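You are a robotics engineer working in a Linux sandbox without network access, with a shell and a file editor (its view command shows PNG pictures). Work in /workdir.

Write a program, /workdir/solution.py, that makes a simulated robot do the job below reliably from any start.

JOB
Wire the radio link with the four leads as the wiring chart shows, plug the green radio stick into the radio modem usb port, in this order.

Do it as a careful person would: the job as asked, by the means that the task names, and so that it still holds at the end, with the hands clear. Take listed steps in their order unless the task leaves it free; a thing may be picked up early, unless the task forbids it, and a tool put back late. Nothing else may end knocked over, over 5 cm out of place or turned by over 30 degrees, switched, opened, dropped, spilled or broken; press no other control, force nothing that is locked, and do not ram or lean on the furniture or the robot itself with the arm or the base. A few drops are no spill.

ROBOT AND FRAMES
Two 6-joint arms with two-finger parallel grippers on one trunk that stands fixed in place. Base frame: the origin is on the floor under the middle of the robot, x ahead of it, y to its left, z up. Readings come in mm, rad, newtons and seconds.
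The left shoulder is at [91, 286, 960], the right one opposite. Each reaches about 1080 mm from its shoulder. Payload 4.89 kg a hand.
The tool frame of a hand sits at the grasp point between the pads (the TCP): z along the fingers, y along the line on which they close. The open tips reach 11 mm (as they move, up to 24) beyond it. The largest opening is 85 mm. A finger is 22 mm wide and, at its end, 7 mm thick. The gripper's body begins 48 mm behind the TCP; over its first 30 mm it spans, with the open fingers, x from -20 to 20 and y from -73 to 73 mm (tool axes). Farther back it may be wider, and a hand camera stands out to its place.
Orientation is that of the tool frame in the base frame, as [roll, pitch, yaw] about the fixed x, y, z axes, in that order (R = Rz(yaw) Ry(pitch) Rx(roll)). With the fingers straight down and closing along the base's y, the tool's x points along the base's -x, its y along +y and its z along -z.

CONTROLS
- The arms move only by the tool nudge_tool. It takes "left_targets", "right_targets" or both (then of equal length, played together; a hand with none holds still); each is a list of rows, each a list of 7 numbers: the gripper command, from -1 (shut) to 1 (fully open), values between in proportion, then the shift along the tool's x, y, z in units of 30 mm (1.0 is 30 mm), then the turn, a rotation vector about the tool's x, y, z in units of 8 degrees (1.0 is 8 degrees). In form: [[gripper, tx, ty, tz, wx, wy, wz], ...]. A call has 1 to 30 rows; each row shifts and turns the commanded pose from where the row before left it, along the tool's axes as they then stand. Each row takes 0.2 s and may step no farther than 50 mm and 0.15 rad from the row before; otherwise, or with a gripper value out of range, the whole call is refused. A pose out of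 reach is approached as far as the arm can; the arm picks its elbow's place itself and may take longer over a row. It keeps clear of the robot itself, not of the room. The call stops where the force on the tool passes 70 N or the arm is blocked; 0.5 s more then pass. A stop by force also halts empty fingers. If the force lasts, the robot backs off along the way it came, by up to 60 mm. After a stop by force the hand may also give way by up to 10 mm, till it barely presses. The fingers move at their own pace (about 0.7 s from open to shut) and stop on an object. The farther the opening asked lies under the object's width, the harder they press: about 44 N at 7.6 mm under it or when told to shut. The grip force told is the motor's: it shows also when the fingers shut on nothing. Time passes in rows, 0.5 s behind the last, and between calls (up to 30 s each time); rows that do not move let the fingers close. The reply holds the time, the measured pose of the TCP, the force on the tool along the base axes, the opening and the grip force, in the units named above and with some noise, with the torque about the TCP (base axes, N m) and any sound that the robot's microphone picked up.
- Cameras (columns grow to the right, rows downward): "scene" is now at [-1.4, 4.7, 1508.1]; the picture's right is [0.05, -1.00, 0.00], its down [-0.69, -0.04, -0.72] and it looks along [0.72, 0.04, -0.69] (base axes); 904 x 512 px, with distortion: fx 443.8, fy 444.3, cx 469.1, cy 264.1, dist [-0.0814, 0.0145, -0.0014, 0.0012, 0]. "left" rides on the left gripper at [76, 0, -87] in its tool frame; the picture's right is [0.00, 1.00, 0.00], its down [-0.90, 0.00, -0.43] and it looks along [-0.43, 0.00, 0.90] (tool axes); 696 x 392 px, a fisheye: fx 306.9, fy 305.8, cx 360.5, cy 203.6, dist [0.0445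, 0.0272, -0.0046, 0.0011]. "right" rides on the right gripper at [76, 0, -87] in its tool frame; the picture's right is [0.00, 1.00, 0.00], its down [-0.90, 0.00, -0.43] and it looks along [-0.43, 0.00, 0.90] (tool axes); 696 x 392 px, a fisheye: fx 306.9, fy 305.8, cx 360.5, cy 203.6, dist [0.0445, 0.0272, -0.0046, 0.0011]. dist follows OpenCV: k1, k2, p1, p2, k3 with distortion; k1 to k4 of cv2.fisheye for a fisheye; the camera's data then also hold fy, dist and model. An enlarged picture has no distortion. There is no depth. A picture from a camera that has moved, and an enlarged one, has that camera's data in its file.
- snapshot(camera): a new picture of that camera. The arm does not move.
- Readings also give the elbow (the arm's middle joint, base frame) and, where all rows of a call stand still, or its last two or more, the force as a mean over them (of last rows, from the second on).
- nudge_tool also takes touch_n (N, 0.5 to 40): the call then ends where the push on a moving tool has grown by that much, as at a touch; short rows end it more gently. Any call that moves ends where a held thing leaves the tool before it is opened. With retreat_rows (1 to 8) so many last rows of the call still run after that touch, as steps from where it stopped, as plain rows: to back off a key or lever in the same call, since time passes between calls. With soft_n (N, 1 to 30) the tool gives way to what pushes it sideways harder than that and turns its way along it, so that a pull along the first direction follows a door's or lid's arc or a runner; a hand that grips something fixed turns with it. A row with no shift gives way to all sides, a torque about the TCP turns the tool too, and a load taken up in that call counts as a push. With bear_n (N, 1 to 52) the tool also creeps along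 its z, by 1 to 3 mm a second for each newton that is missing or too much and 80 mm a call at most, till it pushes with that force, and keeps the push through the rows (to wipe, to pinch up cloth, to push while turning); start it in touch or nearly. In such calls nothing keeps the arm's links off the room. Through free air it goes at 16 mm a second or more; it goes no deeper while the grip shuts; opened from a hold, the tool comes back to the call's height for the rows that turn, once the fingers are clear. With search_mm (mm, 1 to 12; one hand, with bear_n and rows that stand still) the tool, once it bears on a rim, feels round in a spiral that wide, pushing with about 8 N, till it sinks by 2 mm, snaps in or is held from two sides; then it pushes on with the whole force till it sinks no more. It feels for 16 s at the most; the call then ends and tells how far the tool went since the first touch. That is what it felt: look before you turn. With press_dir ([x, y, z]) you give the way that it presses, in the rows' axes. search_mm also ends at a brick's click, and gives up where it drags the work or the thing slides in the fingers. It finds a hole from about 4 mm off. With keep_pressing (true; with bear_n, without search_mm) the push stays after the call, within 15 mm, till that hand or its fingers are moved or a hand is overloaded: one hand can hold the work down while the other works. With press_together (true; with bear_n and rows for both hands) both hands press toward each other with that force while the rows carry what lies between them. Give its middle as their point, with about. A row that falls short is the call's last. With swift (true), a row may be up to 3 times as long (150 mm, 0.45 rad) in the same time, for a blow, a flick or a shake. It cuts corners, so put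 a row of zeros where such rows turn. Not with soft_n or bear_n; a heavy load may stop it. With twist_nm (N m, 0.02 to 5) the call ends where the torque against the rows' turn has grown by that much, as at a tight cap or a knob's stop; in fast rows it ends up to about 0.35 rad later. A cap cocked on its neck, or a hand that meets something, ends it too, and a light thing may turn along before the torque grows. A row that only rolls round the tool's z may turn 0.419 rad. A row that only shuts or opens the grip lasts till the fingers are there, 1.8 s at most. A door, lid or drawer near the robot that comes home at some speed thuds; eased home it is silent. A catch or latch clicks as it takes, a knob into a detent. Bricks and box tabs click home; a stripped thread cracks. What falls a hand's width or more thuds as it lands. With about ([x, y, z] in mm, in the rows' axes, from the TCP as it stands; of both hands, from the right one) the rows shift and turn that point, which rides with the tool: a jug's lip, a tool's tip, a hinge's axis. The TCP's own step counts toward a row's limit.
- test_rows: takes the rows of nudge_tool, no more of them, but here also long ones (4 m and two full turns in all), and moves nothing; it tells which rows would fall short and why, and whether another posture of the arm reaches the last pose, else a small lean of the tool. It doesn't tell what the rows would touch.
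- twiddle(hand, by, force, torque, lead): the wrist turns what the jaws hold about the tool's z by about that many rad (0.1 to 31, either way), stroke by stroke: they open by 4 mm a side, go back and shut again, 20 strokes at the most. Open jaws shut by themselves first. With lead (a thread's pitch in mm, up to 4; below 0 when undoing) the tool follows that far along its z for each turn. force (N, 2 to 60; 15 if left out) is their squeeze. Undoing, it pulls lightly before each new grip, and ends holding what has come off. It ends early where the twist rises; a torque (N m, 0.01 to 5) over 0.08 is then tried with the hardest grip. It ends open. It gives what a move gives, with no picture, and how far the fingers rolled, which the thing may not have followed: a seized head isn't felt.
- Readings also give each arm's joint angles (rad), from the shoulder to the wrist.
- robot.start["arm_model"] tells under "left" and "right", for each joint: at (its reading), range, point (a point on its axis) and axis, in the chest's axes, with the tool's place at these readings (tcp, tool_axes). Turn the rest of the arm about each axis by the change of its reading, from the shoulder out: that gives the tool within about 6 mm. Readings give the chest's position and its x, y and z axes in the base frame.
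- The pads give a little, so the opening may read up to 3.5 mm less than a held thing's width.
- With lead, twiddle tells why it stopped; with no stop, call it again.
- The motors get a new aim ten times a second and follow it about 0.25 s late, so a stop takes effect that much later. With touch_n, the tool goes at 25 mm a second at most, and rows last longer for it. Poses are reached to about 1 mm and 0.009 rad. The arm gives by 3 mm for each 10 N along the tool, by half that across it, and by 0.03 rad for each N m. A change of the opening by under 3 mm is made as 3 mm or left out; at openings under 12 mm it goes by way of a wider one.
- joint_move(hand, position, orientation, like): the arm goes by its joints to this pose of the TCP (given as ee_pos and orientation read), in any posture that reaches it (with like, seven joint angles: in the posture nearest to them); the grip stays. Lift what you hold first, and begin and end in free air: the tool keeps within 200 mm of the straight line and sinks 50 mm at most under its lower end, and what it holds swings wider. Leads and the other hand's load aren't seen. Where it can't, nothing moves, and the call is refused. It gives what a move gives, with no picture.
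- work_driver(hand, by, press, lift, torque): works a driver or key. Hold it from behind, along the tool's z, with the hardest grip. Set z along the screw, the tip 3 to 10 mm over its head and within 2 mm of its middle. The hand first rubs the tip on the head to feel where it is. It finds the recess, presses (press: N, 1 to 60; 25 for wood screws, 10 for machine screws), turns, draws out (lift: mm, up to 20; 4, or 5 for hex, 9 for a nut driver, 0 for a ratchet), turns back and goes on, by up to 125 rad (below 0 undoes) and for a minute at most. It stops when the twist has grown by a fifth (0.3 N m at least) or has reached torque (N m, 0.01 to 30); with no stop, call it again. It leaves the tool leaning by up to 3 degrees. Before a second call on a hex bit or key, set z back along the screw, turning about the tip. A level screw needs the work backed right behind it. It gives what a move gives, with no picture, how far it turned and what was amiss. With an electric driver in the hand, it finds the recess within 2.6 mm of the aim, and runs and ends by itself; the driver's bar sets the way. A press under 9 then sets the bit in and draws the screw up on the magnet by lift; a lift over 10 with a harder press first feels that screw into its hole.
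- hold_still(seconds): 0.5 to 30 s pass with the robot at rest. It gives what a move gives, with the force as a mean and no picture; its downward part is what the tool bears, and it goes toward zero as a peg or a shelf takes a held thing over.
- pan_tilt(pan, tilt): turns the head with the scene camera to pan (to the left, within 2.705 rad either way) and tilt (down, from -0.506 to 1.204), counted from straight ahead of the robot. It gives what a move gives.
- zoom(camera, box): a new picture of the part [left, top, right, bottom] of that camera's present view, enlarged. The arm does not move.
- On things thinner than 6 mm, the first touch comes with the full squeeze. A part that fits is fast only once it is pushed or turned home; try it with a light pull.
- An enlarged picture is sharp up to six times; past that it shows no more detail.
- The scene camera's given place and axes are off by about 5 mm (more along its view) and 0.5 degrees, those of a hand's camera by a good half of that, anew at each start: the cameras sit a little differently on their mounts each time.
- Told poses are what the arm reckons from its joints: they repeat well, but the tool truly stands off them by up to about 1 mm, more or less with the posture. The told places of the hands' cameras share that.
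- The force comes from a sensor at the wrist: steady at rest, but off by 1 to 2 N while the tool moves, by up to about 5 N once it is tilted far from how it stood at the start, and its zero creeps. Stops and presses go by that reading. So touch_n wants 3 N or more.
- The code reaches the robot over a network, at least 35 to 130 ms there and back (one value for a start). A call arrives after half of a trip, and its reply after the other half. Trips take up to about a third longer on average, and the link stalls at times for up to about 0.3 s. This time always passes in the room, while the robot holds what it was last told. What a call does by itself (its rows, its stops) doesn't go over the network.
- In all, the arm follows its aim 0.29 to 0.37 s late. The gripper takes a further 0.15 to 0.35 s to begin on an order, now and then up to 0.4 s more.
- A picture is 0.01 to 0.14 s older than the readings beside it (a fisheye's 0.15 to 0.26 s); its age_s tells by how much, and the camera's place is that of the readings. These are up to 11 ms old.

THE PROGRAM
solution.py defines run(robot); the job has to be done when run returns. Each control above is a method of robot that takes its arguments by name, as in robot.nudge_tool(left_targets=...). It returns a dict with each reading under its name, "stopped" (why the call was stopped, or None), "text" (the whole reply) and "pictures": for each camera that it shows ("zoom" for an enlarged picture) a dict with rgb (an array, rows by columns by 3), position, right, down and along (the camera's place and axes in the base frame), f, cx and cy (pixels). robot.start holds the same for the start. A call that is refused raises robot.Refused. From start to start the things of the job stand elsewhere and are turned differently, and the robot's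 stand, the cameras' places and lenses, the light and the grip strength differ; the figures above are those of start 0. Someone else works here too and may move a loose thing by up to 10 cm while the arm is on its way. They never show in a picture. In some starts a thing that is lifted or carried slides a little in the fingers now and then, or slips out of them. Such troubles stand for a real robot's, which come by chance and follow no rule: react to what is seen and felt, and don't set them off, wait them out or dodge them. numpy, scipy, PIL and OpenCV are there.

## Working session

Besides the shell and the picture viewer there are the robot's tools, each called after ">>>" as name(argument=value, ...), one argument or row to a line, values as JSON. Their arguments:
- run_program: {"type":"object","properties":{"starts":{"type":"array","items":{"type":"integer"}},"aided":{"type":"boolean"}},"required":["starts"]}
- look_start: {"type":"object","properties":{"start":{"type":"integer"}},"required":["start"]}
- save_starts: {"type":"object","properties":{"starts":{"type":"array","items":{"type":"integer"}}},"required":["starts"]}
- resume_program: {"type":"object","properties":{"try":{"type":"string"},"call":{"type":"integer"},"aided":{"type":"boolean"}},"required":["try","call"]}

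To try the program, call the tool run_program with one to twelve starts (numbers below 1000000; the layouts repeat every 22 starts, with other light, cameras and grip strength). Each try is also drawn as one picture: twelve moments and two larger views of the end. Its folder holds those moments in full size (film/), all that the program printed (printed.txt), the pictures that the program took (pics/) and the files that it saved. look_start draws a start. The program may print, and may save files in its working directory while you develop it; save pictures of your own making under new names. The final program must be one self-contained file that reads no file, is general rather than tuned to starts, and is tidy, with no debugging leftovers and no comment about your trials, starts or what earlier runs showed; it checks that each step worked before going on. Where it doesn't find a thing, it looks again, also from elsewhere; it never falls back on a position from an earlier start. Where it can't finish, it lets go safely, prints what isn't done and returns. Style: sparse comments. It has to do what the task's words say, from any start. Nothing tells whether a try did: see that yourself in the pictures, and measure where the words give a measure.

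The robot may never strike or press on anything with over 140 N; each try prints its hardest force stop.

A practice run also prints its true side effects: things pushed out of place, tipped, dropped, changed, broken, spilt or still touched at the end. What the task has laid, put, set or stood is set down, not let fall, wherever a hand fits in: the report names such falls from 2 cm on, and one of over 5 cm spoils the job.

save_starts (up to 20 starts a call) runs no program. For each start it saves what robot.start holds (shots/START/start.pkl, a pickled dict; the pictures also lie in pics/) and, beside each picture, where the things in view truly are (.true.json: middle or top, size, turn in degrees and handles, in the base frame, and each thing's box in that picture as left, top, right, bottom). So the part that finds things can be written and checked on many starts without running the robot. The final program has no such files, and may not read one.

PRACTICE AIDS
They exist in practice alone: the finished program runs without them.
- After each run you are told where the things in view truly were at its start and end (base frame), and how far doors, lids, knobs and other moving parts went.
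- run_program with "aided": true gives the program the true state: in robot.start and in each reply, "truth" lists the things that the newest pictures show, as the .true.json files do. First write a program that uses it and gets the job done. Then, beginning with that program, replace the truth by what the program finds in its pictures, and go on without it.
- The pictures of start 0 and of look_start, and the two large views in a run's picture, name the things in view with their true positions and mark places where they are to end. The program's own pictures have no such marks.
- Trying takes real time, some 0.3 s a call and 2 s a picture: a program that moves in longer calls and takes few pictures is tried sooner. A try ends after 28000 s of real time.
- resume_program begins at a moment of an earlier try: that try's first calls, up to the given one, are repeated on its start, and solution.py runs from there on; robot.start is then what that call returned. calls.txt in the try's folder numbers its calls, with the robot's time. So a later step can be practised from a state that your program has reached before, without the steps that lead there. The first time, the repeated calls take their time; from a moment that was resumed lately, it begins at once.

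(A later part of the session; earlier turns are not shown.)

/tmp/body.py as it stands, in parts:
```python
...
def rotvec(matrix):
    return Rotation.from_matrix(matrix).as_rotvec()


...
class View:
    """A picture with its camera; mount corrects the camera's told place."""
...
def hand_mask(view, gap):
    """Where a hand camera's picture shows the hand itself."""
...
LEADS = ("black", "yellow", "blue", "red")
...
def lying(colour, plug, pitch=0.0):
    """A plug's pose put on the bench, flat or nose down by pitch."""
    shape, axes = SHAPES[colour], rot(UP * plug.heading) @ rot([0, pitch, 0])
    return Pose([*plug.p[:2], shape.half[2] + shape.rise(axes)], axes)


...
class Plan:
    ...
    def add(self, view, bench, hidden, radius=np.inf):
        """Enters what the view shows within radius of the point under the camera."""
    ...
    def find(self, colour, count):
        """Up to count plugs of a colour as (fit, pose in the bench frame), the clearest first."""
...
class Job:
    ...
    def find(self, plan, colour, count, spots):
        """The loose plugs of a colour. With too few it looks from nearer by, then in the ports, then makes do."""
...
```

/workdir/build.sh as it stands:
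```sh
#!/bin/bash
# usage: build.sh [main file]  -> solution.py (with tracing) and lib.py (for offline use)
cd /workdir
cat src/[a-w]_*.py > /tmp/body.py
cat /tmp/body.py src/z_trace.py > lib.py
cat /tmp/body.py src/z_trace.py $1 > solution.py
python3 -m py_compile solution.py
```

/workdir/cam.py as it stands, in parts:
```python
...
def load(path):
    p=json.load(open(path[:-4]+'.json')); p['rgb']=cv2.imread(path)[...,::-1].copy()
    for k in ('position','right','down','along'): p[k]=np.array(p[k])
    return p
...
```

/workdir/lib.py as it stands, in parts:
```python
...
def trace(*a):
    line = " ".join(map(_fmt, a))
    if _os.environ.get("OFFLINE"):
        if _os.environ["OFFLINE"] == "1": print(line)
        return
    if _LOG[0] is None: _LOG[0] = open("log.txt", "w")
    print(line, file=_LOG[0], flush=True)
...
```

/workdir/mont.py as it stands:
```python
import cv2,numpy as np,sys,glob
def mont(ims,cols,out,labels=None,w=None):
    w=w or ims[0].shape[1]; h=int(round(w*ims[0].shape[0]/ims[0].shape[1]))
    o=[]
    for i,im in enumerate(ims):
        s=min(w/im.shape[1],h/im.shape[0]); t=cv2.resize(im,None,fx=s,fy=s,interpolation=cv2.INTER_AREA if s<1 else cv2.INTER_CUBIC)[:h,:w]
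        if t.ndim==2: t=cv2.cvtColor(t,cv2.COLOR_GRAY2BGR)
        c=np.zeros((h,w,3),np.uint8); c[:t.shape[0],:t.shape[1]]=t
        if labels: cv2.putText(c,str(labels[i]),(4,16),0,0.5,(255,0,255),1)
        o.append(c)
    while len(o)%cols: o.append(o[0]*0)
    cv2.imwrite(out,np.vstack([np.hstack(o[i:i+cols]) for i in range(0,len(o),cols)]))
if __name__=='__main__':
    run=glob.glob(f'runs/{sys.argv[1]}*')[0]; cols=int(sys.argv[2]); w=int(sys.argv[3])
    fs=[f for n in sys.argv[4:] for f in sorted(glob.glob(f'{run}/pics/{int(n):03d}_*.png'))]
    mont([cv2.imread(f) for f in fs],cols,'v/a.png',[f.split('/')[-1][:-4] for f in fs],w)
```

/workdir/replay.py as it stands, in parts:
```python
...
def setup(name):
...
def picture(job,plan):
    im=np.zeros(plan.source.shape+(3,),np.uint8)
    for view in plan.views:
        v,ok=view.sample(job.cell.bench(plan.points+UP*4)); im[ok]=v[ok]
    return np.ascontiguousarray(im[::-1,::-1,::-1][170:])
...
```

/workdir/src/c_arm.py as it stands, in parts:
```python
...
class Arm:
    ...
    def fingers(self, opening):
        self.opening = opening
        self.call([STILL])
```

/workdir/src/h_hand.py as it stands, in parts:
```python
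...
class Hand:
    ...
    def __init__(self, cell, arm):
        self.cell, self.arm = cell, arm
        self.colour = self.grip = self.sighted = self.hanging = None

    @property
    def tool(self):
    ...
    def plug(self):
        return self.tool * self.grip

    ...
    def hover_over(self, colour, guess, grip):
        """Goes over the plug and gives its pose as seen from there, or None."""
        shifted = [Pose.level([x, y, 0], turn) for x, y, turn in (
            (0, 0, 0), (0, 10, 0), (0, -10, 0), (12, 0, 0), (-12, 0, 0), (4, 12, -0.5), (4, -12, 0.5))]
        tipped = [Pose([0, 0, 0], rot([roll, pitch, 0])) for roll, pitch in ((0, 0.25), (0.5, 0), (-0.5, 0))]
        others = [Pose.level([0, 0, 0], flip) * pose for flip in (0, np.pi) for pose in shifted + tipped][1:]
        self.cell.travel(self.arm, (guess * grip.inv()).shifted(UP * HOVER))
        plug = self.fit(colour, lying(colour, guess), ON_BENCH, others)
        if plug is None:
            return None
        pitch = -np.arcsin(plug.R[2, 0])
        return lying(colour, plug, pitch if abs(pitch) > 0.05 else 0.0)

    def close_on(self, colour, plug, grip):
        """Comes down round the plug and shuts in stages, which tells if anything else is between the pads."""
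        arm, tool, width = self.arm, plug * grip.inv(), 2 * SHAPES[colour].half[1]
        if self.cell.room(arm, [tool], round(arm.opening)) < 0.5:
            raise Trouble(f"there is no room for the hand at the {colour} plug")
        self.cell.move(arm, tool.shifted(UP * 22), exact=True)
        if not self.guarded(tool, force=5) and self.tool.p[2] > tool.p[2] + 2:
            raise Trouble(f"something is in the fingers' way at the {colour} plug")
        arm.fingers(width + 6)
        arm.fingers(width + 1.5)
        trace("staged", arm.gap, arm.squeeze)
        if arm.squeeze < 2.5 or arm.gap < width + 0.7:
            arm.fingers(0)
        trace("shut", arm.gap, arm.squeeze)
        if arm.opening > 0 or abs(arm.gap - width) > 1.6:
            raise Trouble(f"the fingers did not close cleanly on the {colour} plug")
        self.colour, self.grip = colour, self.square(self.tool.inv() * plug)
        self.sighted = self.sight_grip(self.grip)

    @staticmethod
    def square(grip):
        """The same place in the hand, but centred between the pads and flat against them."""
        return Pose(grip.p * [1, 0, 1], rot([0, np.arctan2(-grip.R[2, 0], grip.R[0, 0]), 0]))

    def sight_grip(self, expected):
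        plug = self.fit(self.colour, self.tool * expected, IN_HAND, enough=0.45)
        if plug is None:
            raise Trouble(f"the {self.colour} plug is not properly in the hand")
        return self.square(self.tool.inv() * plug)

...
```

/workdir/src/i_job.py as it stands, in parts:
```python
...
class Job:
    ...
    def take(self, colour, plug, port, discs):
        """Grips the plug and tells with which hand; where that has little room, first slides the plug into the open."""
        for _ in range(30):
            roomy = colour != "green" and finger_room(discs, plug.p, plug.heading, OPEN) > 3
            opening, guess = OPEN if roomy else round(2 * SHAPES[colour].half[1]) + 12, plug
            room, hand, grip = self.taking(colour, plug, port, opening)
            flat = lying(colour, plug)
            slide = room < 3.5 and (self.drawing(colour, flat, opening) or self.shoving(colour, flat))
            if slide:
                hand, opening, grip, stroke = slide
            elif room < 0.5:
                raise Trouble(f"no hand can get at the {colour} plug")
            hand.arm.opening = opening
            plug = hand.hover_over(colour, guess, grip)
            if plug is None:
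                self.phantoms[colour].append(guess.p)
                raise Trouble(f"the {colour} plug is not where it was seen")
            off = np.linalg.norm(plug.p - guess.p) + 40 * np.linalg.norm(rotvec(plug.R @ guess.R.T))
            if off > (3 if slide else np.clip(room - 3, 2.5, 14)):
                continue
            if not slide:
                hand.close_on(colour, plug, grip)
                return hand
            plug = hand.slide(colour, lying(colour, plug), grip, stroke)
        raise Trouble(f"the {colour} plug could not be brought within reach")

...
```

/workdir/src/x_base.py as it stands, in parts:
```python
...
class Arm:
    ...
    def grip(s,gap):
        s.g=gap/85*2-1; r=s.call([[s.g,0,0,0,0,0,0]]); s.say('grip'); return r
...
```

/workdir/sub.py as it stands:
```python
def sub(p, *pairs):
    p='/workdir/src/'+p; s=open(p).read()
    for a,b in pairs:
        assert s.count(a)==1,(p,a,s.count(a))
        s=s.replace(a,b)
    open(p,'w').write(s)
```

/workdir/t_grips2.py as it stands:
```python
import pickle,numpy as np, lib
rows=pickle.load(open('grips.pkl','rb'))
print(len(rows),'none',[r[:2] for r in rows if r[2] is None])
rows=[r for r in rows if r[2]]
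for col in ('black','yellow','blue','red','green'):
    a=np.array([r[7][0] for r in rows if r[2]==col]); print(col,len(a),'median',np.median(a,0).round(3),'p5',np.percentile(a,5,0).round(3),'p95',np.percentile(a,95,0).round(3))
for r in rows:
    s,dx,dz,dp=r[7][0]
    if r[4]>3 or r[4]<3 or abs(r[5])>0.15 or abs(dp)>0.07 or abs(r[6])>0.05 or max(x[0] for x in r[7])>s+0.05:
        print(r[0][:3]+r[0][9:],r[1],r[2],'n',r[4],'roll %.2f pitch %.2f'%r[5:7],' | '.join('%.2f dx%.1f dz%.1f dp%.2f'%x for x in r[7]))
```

```bash
cd /workdir && export OMP_NUM_THREADS=1 OPENBLAS_NUM_THREADS=1 && time python3 t_grips.py 046 043 040 039 2>&1 | tail -5; python3 t_grips2.py 2>&1 | tail -120
```

```text
429 none []
black 98 median [ 1.     0.243 -0.304  0.005] p5 [ 0.427 -1.012 -0.787 -0.033] p95 [1.    1.66  0.51  0.063]
yellow 94 median [ 1.     0.238 -0.542  0.003] p5 [ 0.897 -0.827 -1.124 -0.007] p95 [1.    1.151 0.574 0.03 ]
blue 94 median [ 1.    -0.01   0.171  0.004] p5 [ 0.452 -0.72  -0.61  -0.005] p95 [1.    0.764 0.54  0.027]
red 94 median [ 1.     0.266 -0.293  0.003] p5 [ 0.552 -0.488 -0.666 -0.006] p95 [1.    0.933 0.134 0.02 ]
green 49 median [ 0.9    1.086 -2.05  -0.067] p5 [ 0.852  0.345 -2.569 -0.081] p95 [ 0.961  2.148 -0.555 -0.015]
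046132 329 black n 11 roll 0.38 pitch 0.03 0.90 dx2.6 dz-1.9 dp0.22 | 0.87 dx1.5 dz-1.0 dp0.24 | 0.38 dx2.7 dz1.6 dp-0.22
046132 390 black n 3 roll 0.23 pitch 0.10 1.00 dx0.8 dz0.0 dp0.03 | 1.00 dx-0.3 dz1.0 dp0.06 | 1.00 dx1.5 dz-0.7 dp0.01
046132 586 green n 3 roll -0.01 pitch -0.00 0.90 dx0.4 dz-2.2 dp-0.08 | 0.88 dx0.6 dz-1.3 dp-0.01 | 0.89 dx0.5 dz-2.3 dp-0.08
046133 434 green n 3 roll -0.01 pitch -0.01 0.91 dx1.3 dz-2.0 dp-0.08 | 0.91 dx1.4 dz-1.9 dp-0.07 | 0.90 dx1.4 dz-2.0 dp-0.08
046137 146 black n 5 roll 0.00 pitch 0.01 0.68 dx-1.0 dz0.1 dp-0.05 | 0.93 dx-0.9 dz0.9 dp0.04 | 0.81 dx0.1 dz-1.0 dp-0.10
046137 273 blue n 3 roll -0.00 pitch -0.01 0.40 dx-0.6 dz0.0 dp-0.05 | 0.51 dx1.3 dz1.0 dp0.13 | 0.40 dx-0.5 dz-1.1 dp-0.18
046137 408 green n 3 roll 0.00 pitch -0.00 0.89 dx1.1 dz-2.6 dp-0.08 | 0.89 dx1.2 dz-1.6 dp-0.01 | 0.90 dx1.2 dz-2.6 dp-0.08
046141 248 yellow n 3 roll -0.00 pitch 0.08 0.55 dx-2.5 dz-2.1 dp0.07 | 0.71 dx1.9 dz0.7 dp0.43 | 0.48 dx-3.8 dz-3.7 dp-0.12
046141 334 blue n 3 roll -0.01 pitch 0.05 0.53 dx-1.7 dz-1.7 dp0.08 | 0.48 dx0.3 dz-0.2 dp0.28 | 0.38 dx-3.5 dz-3.1 dp-0.14
046141 518 green n 3 roll -0.00 pitch -0.00 0.89 dx0.7 dz-2.8 dp-0.07 | 0.84 dx0.5 dz-1.7 dp-0.01 | 0.90 dx0.8 dz-2.9 dp-0.08
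046142 193 black n 3 roll -0.01 pitch 0.00 0.00 dx-2.4 dz-0.4 dp-0.05 | 0.00 dx0.7 dz0.7 dp0.17 | 0.33 dx-2.7 dz0.4 dp-0.24
046142 246 yellow n 3 roll -0.02 pitch 0.00 0.51 dx-0.6 dz0.3 dp-0.03 | 0.57 dx0.7 dz1.5 dp0.13 | 0.40 dx-0.7 dz-0.9 dp-0.17
046145 380 red n 3 roll -0.00 pitch 0.02 0.31 dx-1.6 dz-0.4 dp-0.02 | 0.39 dx-0.0 dz0.5 dp0.16 | 0.40 dx-2.8 dz-1.2 dp-0.20
046145 426 green n 3 roll -0.00 pitch -0.00 0.91 dx0.5 dz-2.2 dp-0.08 | 0.91 dx0.9 dz-1.5 dp-0.02 | 0.90 dx0.5 dz-2.3 dp-0.08
046146 173 green n 1 roll -0.00 pitch -0.02 0.87 dx0.5 dz-2.4 dp-0.08 | 0.82 dx-2.7 dz1.5 dp0.05 | 0.87 dx0.5 dz-2.4 dp-0.08
046146 289 black n 3 roll 0.01 pitch -0.13 1.00 dx2.7 dz1.2 dp0.02 | 1.00 dx1.8 dz2.4 dp0.06 | 0.61 dx0.8 dz0.9 dp-0.22
046146 314 black n 3 roll 0.38 pitch -0.15 1.00 dx2.0 dz0.5 dp0.05 | 1.00 dx0.8 dz1.7 dp0.08 | 0.65 dx0.5 dz-0.1 dp-0.18
046146 364 yellow n 3 roll -0.01 pitch -0.12 1.00 dx2.4 dz1.0 dp0.02 | 1.00 dx1.3 dz2.2 dp0.05 | 0.61 dx1.2 dz0.3 dp-0.18
046146 539 green n 3 roll 0.02 pitch -0.08 0.87 dx1.2 dz2.2 dp0.03 | 0.88 dx1.2 dz2.2 dp0.03 | 0.89 dx0.3 dz2.1 dp-0.02
046147 185 black n 11 roll 0.40 pitch -0.01 0.91 dx3.5 dz0.5 dp0.14 | 0.95 dx2.7 dz1.1 dp0.16 | 0.43 dx-0.0 dz-0.5 dp-0.16
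046147 248 black n 3 roll 0.00 pitch 0.12 1.00 dx0.4 dz-0.1 dp0.01 | 1.00 dx-0.6 dz0.8 dp0.03 | 1.00 dx1.2 dz-0.9 dp-0.02
046147 504 green n 3 roll 0.00 pitch -0.00 0.86 dx1.2 dz-1.7 dp-0.05 | 0.88 dx0.9 dz-1.0 dp-0.02 | 0.92 dx1.4 dz-1.8 dp-0.06
046149 190 black n 3 roll -0.01 pitch -0.01 0.25 dx0.0 dz0.6 dp-0.04 | 0.34 dx1.6 dz1.7 dp0.14 | 0.21 dx-0.8 dz-0.3 dp-0.21
046150 380 red n 3 roll -0.01 pitch -0.02 0.28 dx0.9 dz0.7 dp-0.02 | 0.39 dx2.5 dz1.8 dp0.16 | 0.23 dx-0.4 dz-0.1 dp-0.20
043113 420 green n 3 roll -0.00 pitch -0.00 0.89 dx0.4 dz-1.6 dp-0.07 | 0.86 dx0.4 dz-0.6 dp-0.01 | 0.89 dx0.6 dz-1.8 dp-0.08
043114 304 blue n 7 roll -0.00 pitch 0.02 1.00 dx0.8 dz0.4 dp0.06 | 1.00 dx-0.2 dz1.2 dp0.08 | 1.00 dx1.5 dz-0.3 dp0.04
043114 346 blue n 3 roll 0.01 pitch -0.07 0.93 dx2.1 dz0.7 dp0.01 | 0.95 dx1.2 dz1.6 dp0.04 | 0.47 dx0.4 dz0.2 dp-0.19
043114 440 green n 3 roll -0.00 pitch -0.00 0.88 dx0.6 dz-2.1 dp-0.08 | 0.89 dx0.8 dz-1.3 dp-0.01 | 0.89 dx0.7 dz-2.2 dp-0.08
043118 384 green n 3 roll -0.00 pitch -0.00 0.89 dx1.6 dz-2.4 dp-0.08 | 0.89 dx2.0 dz-1.7 dp-0.02 | 0.90 dx1.7 dz-2.5 dp-0.08
043120 432 green n 1 roll -0.01 pitch -0.00 0.90 dx1.2 dz-2.6 dp-0.08 | 0.90 dx1.6 dz-1.8 dp-0.02 | 0.90 dx1.3 dz-2.6 dp-0.08
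043123 178 black n 5 roll 0.01 pitch 0.01 0.97 dx-0.0 dz-0.4 dp0.01 | 0.96 dx-1.3 dz0.9 dp0.05 | 0.97 dx1.1 dz-1.3 dp-0.02
043123 478 green n 3 roll -0.01 pitch -0.00 0.90 dx0.7 dz-2.5 dp-0.08 | 0.90 dx-1.6 dz0.8 dp0.04 | 0.89 dx0.8 dz-2.6 dp-0.08
043125 161 black n 3 roll -0.00 pitch 0.03 0.38 dx0.8 dz-0.6 dp0.11 | 0.39 dx-0.0 dz0.2 dp0.15 | 0.36 dx-3.7 dz-1.0 dp-0.21
043125 187 black n 3 roll 0.22 pitch 0.01 1.00 dx0.9 dz-0.1 dp0.06 | 1.00 dx0.1 dz0.6 dp0.08 | 1.00 dx1.7 dz-0.9 dp0.03
043125 309 blue n 3 roll -0.02 pitch -0.04 0.40 dx0.4 dz0.7 dp-0.04 | 0.47 dx3.1 dz1.6 dp0.19 | 0.45 dx-1.3 dz0.2 dp-0.25
043126 422 green n 5 roll 0.00 pitch -0.00 0.90 dx0.8 dz-2.3 dp-0.08 | 0.88 dx0.8 dz-1.2 dp-0.01 | 0.87 dx1.0 dz-2.5 dp-0.08
043128 333 blue n 5 roll 0.01 pitch 0.01 1.00 dx-0.2 dz0.2 dp0.01 | 1.00 dx-0.8 dz0.7 dp0.02 | 1.00 dx0.6 dz-0.5 dp-0.02
043130 354 red n 3 roll -0.00 pitch -0.00 0.25 dx-0.0 dz0.1 dp-0.01 | 0.39 dx1.1 dz1.1 dp0.15 | 0.28 dx-1.2 dz-0.7 dp-0.20
043131 186 black n 3 roll 0.00 pitch -0.00 0.26 dx-1.3 dz-0.3 dp-0.03 | 0.00 dx-1.9 dz-0.7 dp0.17 | 0.34 dx-0.6 dz-0.6 dp-0.19
043131 263 blue n 5 roll -0.00 pitch 0.02 1.00 dx-0.1 dz0.2 dp0.00 | 1.00 dx-0.9 dz1.0 dp0.02 | 1.00 dx0.7 dz-0.4 dp-0.02
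043131 316 red n 3 roll -0.00 pitch 0.07 1.00 dx0.1 dz-0.3 dp-0.01 | 1.00 dx-1.0 dz0.7 dp0.02 | 1.00 dx1.1 dz-1.2 dp-0.04
0432216 433 green n 3 roll -0.00 pitch -0.00 0.88 dx0.8 dz-2.2 dp-0.07 | 0.89 dx1.2 dz-1.4 dp-0.01 | 0.89 dx0.9 dz-2.2 dp-0.07
040101 205 black n 3 roll 0.00 pitch 0.11 0.86 dx-0.5 dz-0.7 dp0.06 | 0.71 dx-1.7 dz0.2 dp0.09 | 0.74 dx0.7 dz-1.9 dp-0.00
040101 455 green n 3 roll 0.00 pitch 0.00 0.89 dx0.8 dz-2.4 dp-0.08 | 0.91 dx1.4 dz-1.8 dp-0.01 | 0.89 dx0.9 dz-2.5 dp-0.08
040102 358 red n 3 roll 0.00 pitch 0.11 0.30 dx-2.3 dz-0.8 dp-0.02 | 0.39 dx-0.1 dz0.3 dp0.18 | 0.35 dx-3.4 dz-1.9 dp-0.21
040102 402 green n 3 roll -0.02 pitch -0.01 0.88 dx1.1 dz-2.4 dp-0.08 | 0.82 dx-1.1 dz0.5 dp0.02 | 0.88 dx1.1 dz-2.4 dp-0.08
040103 184 black n 5 roll 0.15 pitch 0.03 0.98 dx1.7 dz0.0 dp0.06 | 0.98 dx0.4 dz1.0 dp0.08 | 1.00 dx2.3 dz-0.5 dp0.04
040103 215 yellow n 3 roll 0.00 pitch -0.09 1.00 dx1.4 dz1.1 dp0.02 | 1.00 dx0.3 dz2.3 dp0.05 | 1.00 dx2.4 dz0.2 dp-0.01
040103 240 yellow n 3 roll 0.01 pitch -0.08 1.00 dx1.2 dz1.1 dp-0.00 | 1.00 dx0.3 dz2.0 dp0.02 | 1.00 dx2.3 dz0.0 dp-0.03
040104 189 black n 13 roll 0.12 pitch -0.00 1.00 dx0.7 dz-0.2 dp-0.02 | 1.00 dx1.3 dz-0.8 dp0.01 | 0.97 dx0.2 dz0.3 dp-0.05
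040107 160 black n 3 roll -0.00 pitch 0.02 0.34 dx0.5 dz-0.5 dp0.07 | 0.43 dx2.1 dz0.3 dp0.26 | 0.35 dx-2.1 dz-1.4 dp-0.19
040107 430 green n 3 roll 0.00 pitch 0.00 0.90 dx0.8 dz-2.5 dp-0.08 | 0.81 dx0.4 dz-1.2 dp-0.01 | 0.89 dx0.9 dz-2.6 dp-0.08
040109 350 red n 3 roll -0.00 pitch 0.09 1.00 dx0.5 dz-0.1 dp-0.02 | 1.00 dx-0.8 dz1.1 dp0.02 | 1.00 dx1.3 dz-0.8 dp-0.04
040110 222 black n 3 roll 0.06 pitch -0.00 0.97 dx1.7 dz0.1 dp0.07 | 1.00 dx0.6 dz1.0 dp0.09 | 1.00 dx2.2 dz-0.4 dp0.05
0405300 189 black n 3 roll 0.00 pitch -0.06 0.92 dx1.6 dz0.8 dp0.01 | 0.48 dx2.1 dz1.6 dp0.12 | 0.40 dx0.3 dz0.3 dp-0.19
0405300 333 red n 3 roll -0.02 pitch -0.05 0.88 dx1.5 dz0.7 dp-0.00 | 0.58 dx2.1 dz1.6 dp0.12 | 0.51 dx-0.0 dz0.2 dp-0.20
0405300 360 red n 3 roll -0.01 pitch -0.05 0.96 dx1.3 dz0.9 dp0.01 | 0.52 dx2.5 dz1.6 dp0.15 | 0.53 dx0.4 dz0.1 dp-0.19
0405300 501 green n 3 roll -0.00 pitch 0.00 0.87 dx-0.1 dz-2.2 dp-0.07 | 0.89 dx0.3 dz-1.4 dp-0.01 | 0.87 dx0.1 dz-2.3 dp-0.08
039100 425 green n 3 roll -0.00 pitch -0.00 0.86 dx0.7 dz-2.5 dp-0.09 | 0.92 dx1.3 dz-1.9 dp-0.02 | 0.85 dx0.5 dz-2.6 dp-0.11
03989 221 black n 3 roll 0.01 pitch 0.01 0.47 dx-2.5 dz0.5 dp-0.07 | 0.50 dx-2.8 dz-0.4 dp0.17 | 0.54 dx-2.8 dz-0.5 dp-0.24
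03989 325 blue n 3 roll -0.00 pitch 0.01 0.48 dx-0.7 dz-0.1 dp0.00 | 0.54 dx1.0 dz0.8 dp0.17 | 0.42 dx-2.9 dz-0.6 dp-0.22
03989 454 green n 3 roll -0.00 pitch 0.01 0.85 dx1.7 dz-2.1 dp-0.05 | 0.85 dx1.4 dz-1.4 dp-0.02 | 0.91 dx1.6 dz-2.3 dp-0.06
03991 443 green n 3 roll -0.01 pitch 0.00 0.91 dx1.8 dz-2.9 dp-0.08 | 0.89 dx1.9 dz-2.1 dp-0.02 | 0.89 dx1.8 dz-3.0 dp-0.08
03992 206 black n 5 roll 0.01 pitch -0.07 0.55 dx-0.9 dz0.8 dp-0.10 | 0.35 dx1.5 dz0.8 dp0.19 | 0.57 dx-0.3 dz-0.1 dp-0.22
03992 424 green n 3 roll -0.00 pitch -0.00 0.92 dx1.2 dz-2.4 dp-0.08 | 0.91 dx1.6 dz-1.8 dp-0.02 | 0.91 dx1.2 dz-2.5 dp-0.08
03993 234 yellow n 3 roll -0.00 pitch 0.03 0.49 dx-1.3 dz-0.6 dp0.03 | 0.54 dx0.9 dz0.3 dp0.22 | 0.43 dx-3.7 dz-1.3 dp-0.22
03993 261 yellow n 3 roll -0.00 pitch 0.03 0.57 dx-0.8 dz-0.8 dp0.03 | 0.64 dx-0.8 dz0.3 dp0.12 | 0.41 dx-2.8 dz-1.6 dp-0.19
03993 423 green n 3 roll -0.00 pitch 0.00 0.91 dx1.1 dz-2.2 dp-0.07 | 0.89 dx1.8 dz-1.7 dp-0.01 | 0.90 dx1.2 dz-2.3 dp-0.07
03994 189 black n 3 roll -0.01 pitch 0.01 0.44 dx-1.9 dz-0.2 dp-0.03 | 0.39 dx0.9 dz0.7 dp0.20 | 0.63 dx-3.6 dz-0.5 dp-0.21
03995 421 green n 3 roll 0.00 pitch 0.00 0.89 dx0.3 dz-2.1 dp-0.07 | 0.89 dx0.8 dz-1.4 dp-0.01 | 0.89 dx0.4 dz-2.1 dp-0.08
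03996 446 green n 3 roll -0.00 pitch 0.00 0.89 dx1.2 dz-2.3 dp-0.08 | 0.91 dx1.3 dz-1.4 dp-0.01 | 0.90 dx1.3 dz-2.4 dp-0.08
03997 248 yellow n 3 roll 0.01 pitch -0.07 0.87 dx2.5 dz0.8 dp-0.01 | 0.95 dx1.5 dz1.9 dp0.03 | 0.54 dx0.6 dz0.6 dp-0.21
real	8m59.915s
user	17m16.636s
sys	0m6.847s
```

```bash
cd /workdir && ls runs/046_start146/pics | grep -E "left.png|right.png" | tr '\n' ' '; cat > t_tmp.py <<'E'
from replay import *
lib.trace=lambda *a: None
job,plan,scenes=setup('046_start146$'); c=job.cell
ims=[]
for k in range(0,11):
    p=plan(k); print(k,os.path.basename(scenes[3*k])[:3],[(round(float(f),2),q.p[:2].round(),round(np.degrees(q.heading))) for f,q in p.find('black',3)])
    if k in (1,3):
        ims.append(picture(job,p)[:330,:330]); ims.append(np.uint8(np.clip(p.high['black'],0,1)*255)[::-1,::-1][170:][:330,:330])
    if k==1:
        for f in sorted(glob.glob('runs/046_start146/pics/06*_*t.png')):
            side=f.split('_')[-1][:-4]; v=View(load(f),c.mounts[side]); p.add(v,c.bench,hand_mask(v,85),330)
            print('   ',f[-13:],[(round(float(f),2),q.p[:2].round(),round(np.degrees(q.heading))) for f,q in p.find('black',3)])
            if len(ims)<4: ims.append(picture(job,p)[:330,:330]); ims.append(np.uint8(np.clip(p.high['black'],0,1)*255)[::-1,::-1][170:][:330,:330])
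from mont import mont; mont(ims,3,'v/a.png',list(range(12)),520)
E
python3 t_tmp.py
```

```text
000_left.png 000_right.png 010_left.png 012_left.png 015_left.png 017_left.png 020_left.png 024_right.png 026_right.png 029_right.png 031_right.png 034_right.png 061_left.png 063_left.png 066_left.png 068_left.png 082_left.png 084_left.png 086_left.png 089_left.png 112_left.png 114_left.png 116_left.png 119_left.png 139_left.png 141_left.png 144_left.png 146_left.png 184_left.png 186_left.png 189_left.png 191_left.png 204_left.png 206_left.png 208_left.png 210_left.png 0 036 [(0.82, array([-101.,  -46.]), 40), (0.8, array([-152.,   44.]), 40), (0.46, array([-194., -109.]), -160)]
1 056 [(0.71, array([-106.,  420.]), 10), (0.46, array([-139.,  506.]), 0), (0.42, array([-244.,  399.]), -40)]
    /061_left.png [(0.43, array([-112.,  416.]), 10), (0.39, array([-116.,  504.]), -10)]
    /063_left.png [(0.54, array([-109.,  416.]), 10), (0.4, array([-116.,  504.]), -10)]
    /066_left.png [(0.54, array([-109.,  416.]), 10), (0.4, array([-116.,  504.]), -10)]
    /068_left.png [(0.54, array([-109.,  416.]), 10), (0.4, array([-116.,  504.]), -10)]
2 077 [(0.72, array([-107.,  419.]), 10), (0.45, array([-139.,  506.]), 0), (0.41, array([-245.,  400.]), -40)]
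3 107 [(0.72, array([-107.,  419.]), 10), (0.46, array([-138.,  506.]), 0), (0.41, array([-245.,  400.]), -40)]
4 135 [(0.72, array([-107.,  419.]), 10), (0.45, array([-139.,  506.]), 0), (0.41, array([-245.,  400.]), -40)]
5 161 [(0.72, array([-107.,  419.]), 10), (0.46, array([-139.,  506.]), 0), (0.41, array([-245.,  400.]), -40)]
6 180 [(0.74, array([-106.,  420.]), 10), (0.47, array([-138.,  506.]), 0), (0.42, array([-244.,  399.]), -40)]
7 199 [(0.74, array([-106.,  420.]), 10), (0.47, array([-138.,  506.]), 0), (0.41, array([-244.,  399.]), -40)]
8 226 [(0.83, array([-263.,  191.]), -50), (0.75, array([-88., 327.]), -20), (0.39, array([-152.,  340.]), -10)]
9 243 [(0.79, array([-111.,  276.]), 30), (0.74, array([-118.,  350.]), -20), (0.38, array([-186.,  356.]), 0)]
10 259 [(0.8, array([-110.,  277.]), 30), (0.75, array([-118.,  350.]), -20), (0.33, array([-173.,  464.]), 160)]
```

View /workdir/v/a.png

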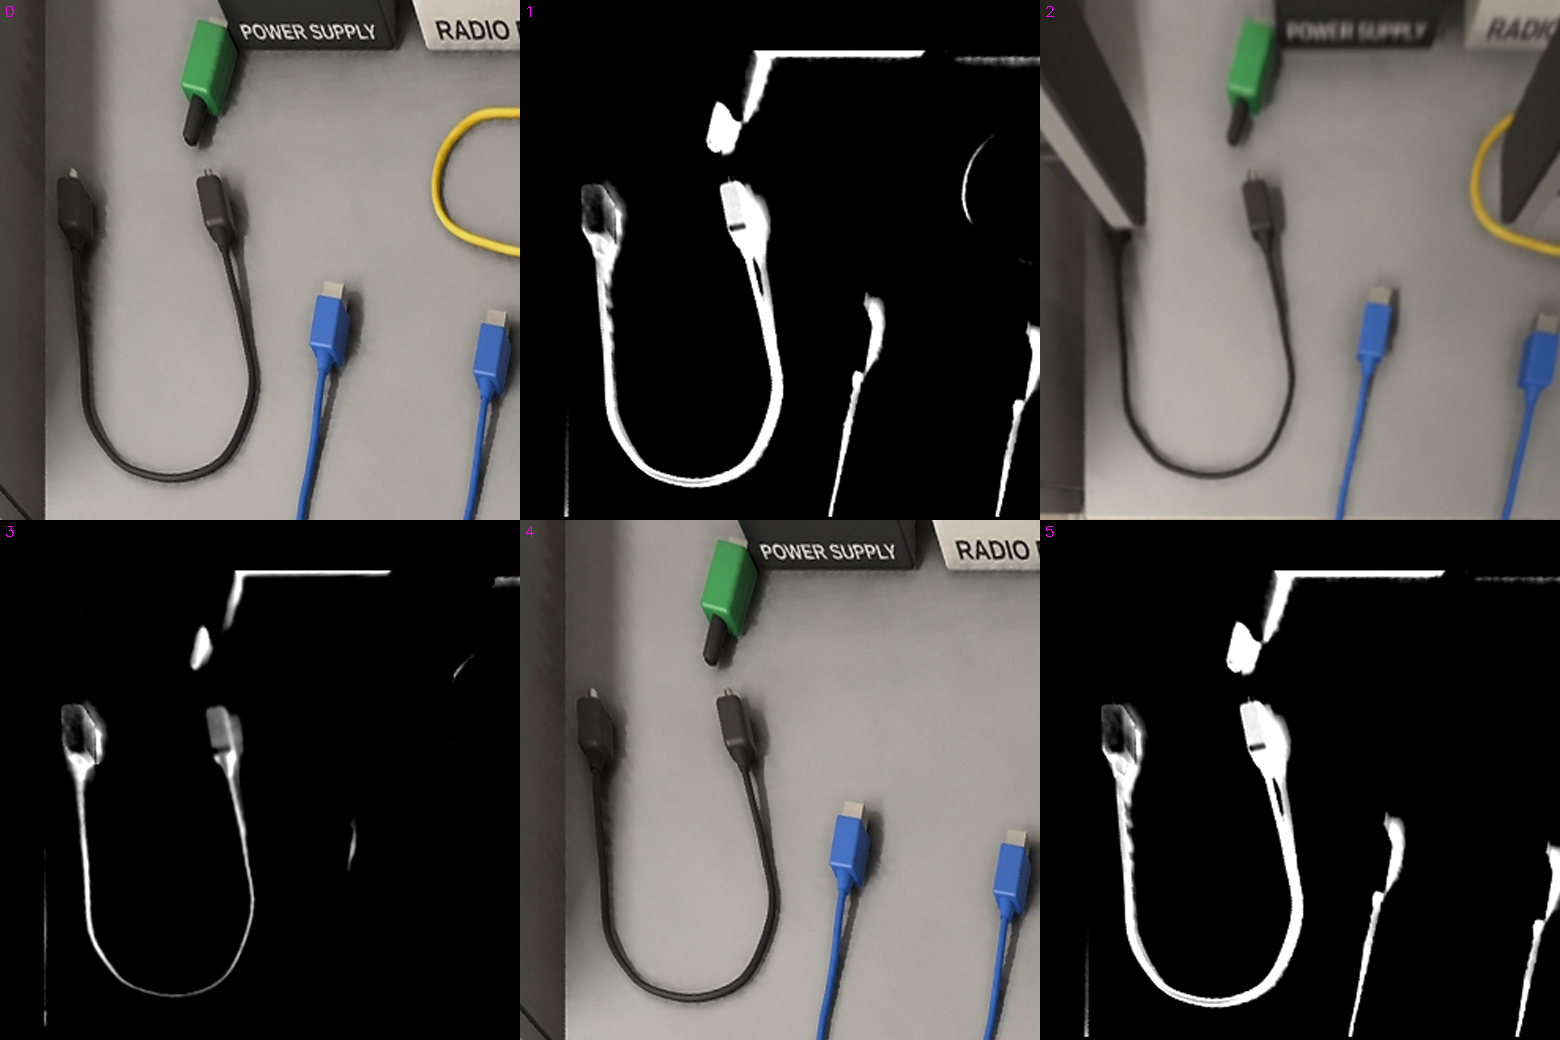

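```bash
cd /workdir && python3 - <<'E'
from sub import sub
sub('h_hand.py',
('''        self.colour = self.grip = self.sighted = self.hanging = None

    @property''','''        self.colour = self.grip = self.sighted = self.hanging = None

    @property'''),
('''        """Goes over the plug and gives its pose as seen from there, or None."""''',
 '''        """Goes over the plug and gives its pose as seen from there, or None, and how far it lies rolled."""'''),
('''        if plug is None:
            return None
        pitch = -np.arcsin(plug.R[2, 0])
        return lying(colour, plug, pitch if abs(pitch) > 0.05 else 0.0)

    def close_on(self, colour, plug, grip):''','''        if plug is None:
            return None, 0.0
        pitch = -np.arcsin(plug.R[2, 0])
        return lying(colour, plug, pitch if abs(pitch) > 0.05 else 0.0), abs(plug.R[2, 1])

    def close_on(self, colour, plug, grip, roll=0.0):'''),
('''        arm.fingers(width + 6)
        arm.fingers(width + 1.5)
        if arm.squeeze < 2.5 or arm.gap < width + 0.7:
''','''        across = width + 8 * roll
        arm.fingers(across + 6)
        arm.fingers(across + 1.5)
        if arm.squeeze < 2.5 or arm.gap < across + 0.7:
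'''),
('''        self.sighted = self.sight_grip(self.grip)

''','''        self.sighted = self.sight_grip(self.grip)
        tipped = np.linalg.norm(rotvec(self.grip.R.T @ self.sighted.R))
        if colour in LEADS and tipped > 0.1:  # a rolled plug may tip as the pads set it upright
            self.grip = self.sighted = self.sight_grip(self.sighted)

'''))
sub('i_job.py',
('plug = hand.hover_over(colour, guess, grip)','plug, roll = hand.hover_over(colour, guess, grip)'),
('hand.close_on(colour, plug, grip)\n','hand.close_on(colour, plug, grip, roll)\n'))
E
grep -n "hover_over\|close_on" src/*.py; cat src/z_trace.py; cat mkres.sh revive.py | head -60; grep -n "def fingers" -A14 src/c_arm.py
```

```text
src/h_hand.py:85:    def hover_over(self, colour, guess, grip):
src/h_hand.py:98:    def close_on(self, colour, plug, grip):
src/i_job.py:116:            plug = hand.hover_over(colour, guess, grip)
src/i_job.py:124:                hand.close_on(colour, plug, grip)
src/i_job.py:264:        hand.close_on(colour, seat(colour, port).shifted([-out, 0, 0]), grip)
src/x_drag.py:8:        return hand.hover_over("green", plug, grip_of("green", 0.28))
src/x_roll.py:13:            plug = hand.hover_over("green", plug, grip)
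src/x_roll.py:15:            hand.close_on("green", plug, grip)


import os as _os
_LOG = [None]
def _fmt(a):
    if isinstance(a, (float, np.floating)): return f"{a:.2f}"
    if isinstance(a, np.ndarray): return "[" + " ".join(f"{v:.1f}" for v in a.ravel()) + "]"
    return str(a)
def trace(*a):
    line = " ".join(map(_fmt, a))
    if _os.environ.get("OFFLINE"):
        if _os.environ["OFFLINE"] == "1": print(line)
        return
    if _LOG[0] is None: _LOG[0] = open("log.txt", "w")
    print(line, file=_LOG[0], flush=True)
_TRUTH = []
def keep(reply):
    _TRUTH[:] = reply.get("truth") or []
def true_plugs(cell, colour):
    out = []
    for t in _TRUTH:
        if t["name"].startswith(colour) and ("plug" in t["name"] or "stick" in t["name"]) and "yaw" in t:
            sh = SHAPES[colour]; h = np.radians(t["yaw"] + 90)
            out.append(cell.bench.inv() * Pose.level(np.array(t["centre"]) - unit(h) * (sh.tip + sh.end) / 2, h))
    return out
_N = [0]
def show(plan, cell):
    if _os.environ.get("OFFLINE"): return
    import pickle
    _N[0] += 1
    im = np.zeros(plan.source.shape + (3,), np.uint8)
    for view in plan.views:
        v, ok = view.sample(cell.bench(plan.points + UP * 4)); im[ok] = v[ok]
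    cv2.imwrite(f"over{_N[0]:02d}.jpg", im[::-1, ::-1, ::-1][int(plan.low[0]+len(im)-(170 if len(plan.views)>3 else 70)):])
    pickle.dump((cell.bench.p, cell.bench.heading, cell.mounts, getattr(cell, "plugged", None)), open(f"over{_N[0]:02d}.pkl", "wb"))
    trace("overview", _N[0])
def draw(plan, leads):
    if _os.environ.get("OFFLINE"): return
    f = f"over{_N[0]:02d}.jpg"; im = cv2.imread(f)
    top = plan.low[0] + im.shape[0] - 1; left = plan.low[1] + im.shape[1] - 1
    for lead in leads.values():
        for x, y, r in lead.discs[::2]: cv2.circle(im, (int(left - y), int(top - x)), 1, (255, 255, 255), -1)
    cv2.imwrite(f.replace("over", "seen"), im)
def stash(kind, view, *rest):
    if _os.environ.get("OFFLINE"): return
    import pickle
    plain = lambda a: ("Pose", a.p, a.R) if isinstance(a, Pose) else a
    with open("stash.pkl", "ab") as f:
        pickle.dump((kind, {k: plain(v) for k, v in vars(view).items() if k != "rgb"}, [plain(a) for a in rest]), f)
#!/bin/bash
# mkres.sh "RUN OVERVIEW TIME" ... : solution.py that revives whichever moment is nearest in time and goes on with the job
cd /workdir; : > /tmp/main.py; i=0; L=""
for a in "$@"; do set -- $a; python3 revive.py $1 $2 | sed "s/def revive(/def revive$i(/" >> /tmp/main.py; L="$L ($3, revive$i),"; i=$((i+1)); done
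cat >> /tmp/main.py <<E2
def run(robot):
    job = min([$L], key=lambda r: abs(r[0] - robot.start["time_s"]))[1](robot)
    job.cell.survey = lambda: None
$(cat ${EXTRA:-/dev/null})
    job.work(); job.withdraw(); job.cell.overview(); print(job.missing())
E2
./build.sh /tmp/main.py
# revive.py RUN N : python source of revive(robot) that rebuilds a Job from overview N of a run
import sys,glob,pickle
run=glob.glob(f'/workdir/runs/{sys.argv[1]}*')[0]; bp,bh,mounts,plugged=pickle.load(open(f'{run}/over{int(sys.argv[2]):02d}.pkl','rb'))
S=pickle.load(open('/workdir/shots/0/start.pkl','rb'))
model={k:{a:(b.tolist() if hasattr(b,"tolist") else b) for a,b in v.items()} for k,v in S["arm_model"].items() if isinstance(v,dict)}
print(f'''
def revive(robot):
    robot.start.setdefault("arm_model", {model!r})
    robot.start["pictures"] = {{c: robot.snapshot(camera=c)["pictures"][c] for c in ("scene", "left", "right")}}
    job = Job(robot); cell = job.cell
    cell.bench, cell.plugged = Pose.level({bp.tolist()}, {float(bh)}), {plugged!r}
    cell.mounts = {{k: np.array(v) for k, v in { {k:v.tolist() for k,v in mounts.items()}!r}.items()}}
    cell.homes = {{side: cell.find_home(arm) for side, arm in cell.arms.items()}}
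    for side, arm in cell.arms.items():
        arm.opening = 0 if arm.squeeze > 5 else arm.gap
        arm.joints = {{"left": [-0.23, 0.183, 0.0, 1.702, 1.885, 1.571, -0.229], "right": [0.379, 0.227, 0.0, 1.426, 1.655, 1.569, 0.38]}}[side]
    return job
''')
128:    def fingers(self, opening):
129-        self.opening = opening
130-        self.call([STILL])
131-Traceback (most recent call last):
  File "<stdin>", line 2, in <module>
  File "/workdir/sub.py", line 4, in sub
    assert s.count(a)==1,(p,a,s.count(a))
           ^^^^^^^^^^^^^
AssertionError: ('/workdir/src/h_hand.py', '        arm.fingers(width + 6)\n        arm.fingers(width + 1.5)\n        if arm.squeeze < 2.5 or arm.gap < width + 0.7:\n', 0)
```

```bash
cd /workdir && sed -n 66,135p src/h_hand.py; sed -n 112,126p src/i_job.py; cat sub.py
```

```text
        return not stopped and np.linalg.norm(self.tool.p - tools[-1].p) < 7

    def fit(self, colour, guess, spread, others=(), enough=0.7):
        """The plug near guess, or near other poses given from there, as a close-up shows it, or None."""
        bench, best = self.cell.bench, (None, 0.0)
        view = self.cell.look(self.arm.side, guess(corners((-50, -32, -7), (42, 32, 8))))
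        hidden = hand_mask(view, self.arm.gap)
        least = 0.8 * len(contour(view, colour, bench * guess, hidden)[0])
        stash("fit", view, colour, bench * guess, spread, [(0,) * 6] + [(*o.p, *rotvec(o.R)) for o in others], self.arm.gap)
        for start in (guess, *(guess * other for other in others)):
            found = fit_plug(view, colour, bench * start, spread, hidden, least, spread == ON_BENCH)
            if found[1] > best[1] + 0.04:
                best = found
            if best[1] > 0.9:
                break
        trace("fit", colour, best[1], best[0] and (guess.inv() * bench.inv() * best[0]).p,
              best[0] and np.degrees(rotvec((guess.inv() * bench.inv() * best[0]).R)))
        return bench.inv() * best[0] if best[1] > enough else None

    def hover_over(self, colour, guess, grip):
        """Goes over the plug and gives its pose as seen from there, or None."""
        shifted = [Pose.level([x, y, 0], turn) for x, y, turn in (
            (0, 0, 0), (0, 10, 0), (0, -10, 0), (12, 0, 0), (-12, 0, 0), (4, 12, -0.5), (4, -12, 0.5))]
        tipped = [Pose([0, 0, 0], rot([roll, pitch, 0])) for roll, pitch in ((0, 0.25), (0.5, 0), (-0.5, 0))]
        others = [Pose.level([0, 0, 0], flip) * pose for flip in (0, np.pi) for pose in shifted + tipped][1:]
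        self.cell.travel(self.arm, (guess * grip.inv()).shifted(UP * HOVER))
        plug = self.fit(colour, lying(colour, guess), ON_BENCH, others)
        if plug is None:
            return None
        pitch = -np.arcsin(plug.R[2, 0])
        return lying(colour, plug, pitch if abs(pitch) > 0.05 else 0.0)

    def close_on(self, colour, plug, grip):
        """Comes down round the plug and shuts in stages, which tells if anything else is between the pads."""
        arm, tool, width = self.arm, plug * grip.inv(), 2 * SHAPES[colour].half[1]
        if self.cell.room(arm, [tool], round(arm.opening)) < 0.5:
            raise Trouble(f"there is no room for the hand at the {colour} plug")
        self.cell.move(arm, tool.shifted(UP * 22), exact=True)
        if not self.guarded(tool, force=5) and self.tool.p[2] > tool.p[2] + 2:
            raise Trouble(f"something is in the fingers' way at the {colour} plug")
        arm.fingers(width + 6)
        arm.fingers(width + 1.5)
        trace("staged", arm.gap, arm.squeeze)
        if arm.squeeze < 2.5 or arm.gap < width + 0.7:
            arm.fingers(0)
        trace("shut", arm.gap, arm.squeeze)
        if arm.opening > 0 or abs(arm.gap - width) > 1.6:
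            raise Trouble(f"the fingers did not close cleanly on the {colour} plug")
        self.colour, self.grip = colour, self.square(self.tool.inv() * plug)
        self.sighted = self.sight_grip(self.grip)

    @staticmethod
    def square(grip):
        """The same place in the hand, but centred between the pads and flat against them."""
        return Pose(grip.p * [1, 0, 1], rot([0, np.arctan2(-grip.R[2, 0], grip.R[0, 0]), 0]))

    def sight_grip(self, expected):
        plug = self.fit(self.colour, self.tool * expected, IN_HAND, enough=0.45)
        if plug is None:
            raise Trouble(f"the {self.colour} plug is not properly in the hand")
        return self.square(self.tool.inv() * plug)

    def mind_slip(self):
        """Looks whether the plug has slid in the fingers and allows for it; tells whether it had."""
        sighted = self.sight_grip(self.sighted)
        outline = [CAMERA.inv()(grip(SHAPES[self.colour].body)) for grip in (self.sighted, sighted)]
        moved = np.linalg.norm(np.subtract(*[p[:, :2] / p[:, 2:] for p in outline]), axis=1).mean() * outline[0][:, 2].mean()
        slip = self.sighted.inv() * sighted
        trace("slip", moved, slip.p, np.degrees(rotvec(slip.R)))
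        if moved < 0.9:
                hand, opening, grip, stroke = slide
            elif room < 0.5:
                raise Trouble(f"no hand can get at the {colour} plug")
            hand.arm.opening = opening
            plug = hand.hover_over(colour, guess, grip)
            if plug is None:
                self.phantoms[colour].append(guess.p)
                raise Trouble(f"the {colour} plug is not where it was seen")
            off = np.linalg.norm(plug.p - guess.p) + 40 * np.linalg.norm(rotvec(plug.R @ guess.R.T))
            if off > (3 if slide else np.clip(room - 3, 2.5, 14)):
                continue
            if not slide:
                hand.close_on(colour, plug, grip)
                return hand
            plug = hand.slide(colour, lying(colour, plug), grip, stroke)
def sub(p, *pairs):
    p='/workdir/src/'+p; s=open(p).read()
    for a,b in pairs:
        assert s.count(a)==1,(p,a,s.count(a))
        s=s.replace(a,b)
    open(p,'w').write(s)
```

```bash
cd /workdir && python3 - <<'E'
from sub import sub
sub('h_hand.py',
('''        """Goes over the plug and gives its pose as seen from there, or None."""''',
 '''        """Goes over the plug and gives its upright pose as seen from there, or None, and how far it lies rolled."""'''),
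('''            return None
        pitch = -np.arcsin(plug.R[2, 0])
        return lying(colour, plug, pitch if abs(pitch) > 0.05 else 0.0)

    def close_on(self, colour, plug, grip):''','''            return None, 0.0
        pitch = -np.arcsin(plug.R[2, 0])
        return lying(colour, plug, pitch if abs(pitch) > 0.05 else 0.0), abs(plug.R[2, 1])

    def close_on(self, colour, plug, grip, roll=0.0):'''),
('''        arm.fingers(width + 6)
        arm.fingers(width + 1.5)
        trace("staged", arm.gap, arm.squeeze)
        if arm.squeeze < 2.5 or arm.gap < width + 0.7:
''','''        across = width + 8 * roll
        arm.fingers(across + 6)
        arm.fingers(across + 1.5)
        trace("staged", arm.gap, arm.squeeze, roll)
        if arm.squeeze < 2.5 or arm.gap < across + 0.7:
'''),
('''        self.sighted = self.sight_grip(self.grip)

''','''        self.sighted = self.sight_grip(self.grip)
        tipped = np.linalg.norm(rotvec(self.grip.R.T @ self.sighted.R))
        trace("tipped", tipped)
        if colour in LEADS and tipped > 0.1:  # a rolled plug may tip as the pads set it upright
            self.grip = self.sighted = self.sight_grip(self.sighted)

'''))
sub('i_job.py',
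('plug = hand.hover_over(colour, guess, grip)','plug, roll = hand.hover_over(colour, guess, grip)'),
('hand.close_on(colour, plug, grip)\n','hand.close_on(colour, plug, grip, roll)\n'))
E
./build.sh
```

```text
(no output)
```

>>> run_program(
  starts=[132,147],
)

```text
start 132: the program ran to its end; ended at 968 s after 436 calls; force stops 0; side effects: none; picture: runs/047_start132/film.png
truly, at the start (base frame, mm): blue network lead middle [738.0, 422.0, 743.0]; blue network plug middle [855.0, 400.0, 747.0], turned -127.0 degrees; blue network plug middle [792.0, 317.0, 747.0], turned -127.0 degrees; red trigger lead middle [682.0, 144.0, 743.0]; red trigger plug middle [783.0, 205.0, 747.0], turned -85.0 degrees; red trigger plug middle [793.0, 101.0, 747.0], turned -85.0 degrees; black power lead middle [613.0, 73.0, 744.0]; black power plug middle [705.0, 147.0, 748.0], turned -76.0 degrees; black power plug middle [726.0, 46.0, 747.0], turned -75.0 degrees; yellow network lead middle [682.0, -231.0, 743.0]; yellow network plug middle [772.0, -155.0, 747.0], turned -76.0 degrees; yellow network plug middle [798.0, -256.0, 747.0], turned -76.0 degrees; green radio stick middle [998.0, 486.0, 748.0], turned -68.0 degrees; yellow cleaning cloth middle [819.0, 708.0, 851.0], its own corners [[948.0, 849.0, 851.0], [688.0, 839.0, 851.0], [695.0, 576.0, 851.0], [954.0, 586.0, 852.0]], 100% lying open
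truly, at the end (base frame, mm): blue network lead middle [777.0, -13.0, 761.0]; blue network plug middle [881.0, 41.0, 780.0], turned -90.0 degrees; blue network plug middle [880.0, -68.0, 780.0], turned -90.0 degrees; red trigger lead middle [776.0, -149.0, 761.0]; red trigger plug middle [881.0, -112.0, 780.0], turned -90.0 degrees; red trigger plug middle [881.0, -186.0, 780.0], turned -90.0 degrees; black power lead middle [777.0, 301.0, 762.0]; black power plug middle [879.0, 338.0, 780.0], turned -90.0 degrees; black power plug middle [879.0, 268.0, 780.0], turned -90.0 degrees; yellow network lead middle [777.0, 136.0, 761.0]; yellow network plug middle [881.0, 185.0, 780.0], turned -90.0 degrees; yellow network plug middle [880.0, 81.0, 779.0], turned -90.0 degrees; green radio stick middle [865.0, 226.0, 780.0], turned -90.0 degrees; radio modem usb port middle [901.0, 227.0, 780.0], turned -90.0 degrees
truly, parts that move: top tool drawer unit drawer slides from 0 (shut) to 405 (open) mm: 0 at the start, 0 to 0 on the way, 0 at the end

start 147: the program ran to its end; ended at 883 s after 443 calls; force stops 0; side effects: none; picture: runs/047_start147/film.png
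truly, at the start (base frame, mm): blue network lead middle [700.0, 333.0, 743.0]; blue network plug middle [805.0, 388.0, 747.0], turned -88.0 degrees; blue network plug middle [808.0, 284.0, 747.0], turned -88.0 degrees; red trigger lead middle [730.0, 0.0, 743.0]; red trigger plug middle [809.0, 92.0, 747.0], turned -62.0 degrees; red trigger plug middle [845.0, -5.0, 747.0], turned -66.0 degrees; black power lead middle [632.0, 2.0, 744.0]; black power plug middle [725.0, 72.0, 747.0], turned -80.0 degrees; black power plug middle [745.0, -33.0, 748.0], turned -81.0 degrees; yellow network lead middle [664.0, -206.0, 743.0]; yellow network plug middle [728.0, -106.0, 747.0], turned -58.0 degrees; yellow network plug middle [782.0, -194.0, 747.0], turned -58.0 degrees; green radio stick middle [938.0, 437.0, 748.0], turned -104.0 degrees; yellow cleaning cloth middle [819.0, 708.0, 851.0], its own corners [[948.0, 849.0, 851.0], [688.0, 839.0, 851.0], [695.0, 576.0, 851.0], [954.0, 586.0, 852.0]], 100% lying open
truly, at the end (base frame, mm): blue network lead middle [778.0, -15.0, 767.0]; blue network plug middle [881.0, 41.0, 780.0], turned -90.0 degrees; blue network plug middle [881.0, -69.0, 780.0], turned -90.0 degrees; red trigger lead middle [776.0, -149.0, 761.0]; red trigger plug middle [881.0, -112.0, 780.0], turned -90.0 degrees; red trigger plug middle [881.0, -186.0, 780.0], turned -90.0 degrees; black power lead middle [777.0, 309.0, 760.0]; black power plug middle [879.0, 338.0, 780.0], turned -90.0 degrees; black power plug middle [879.0, 268.0, 780.0], turned -90.0 degrees; yellow network lead middle [777.0, 133.0, 761.0]; yellow network plug middle [881.0, 185.0, 780.0], turned -90.0 degrees; yellow network plug middle [881.0, 81.0, 780.0],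 turned -90.0 degrees; green radio stick middle [865.0, 227.0, 780.0], turned -90.0 degrees
truly, parts that move: top tool drawer unit drawer slides from 0 (shut) to 405 (open) mm: 0 at the start, 0 to 0 on the way, 0 at the end
```

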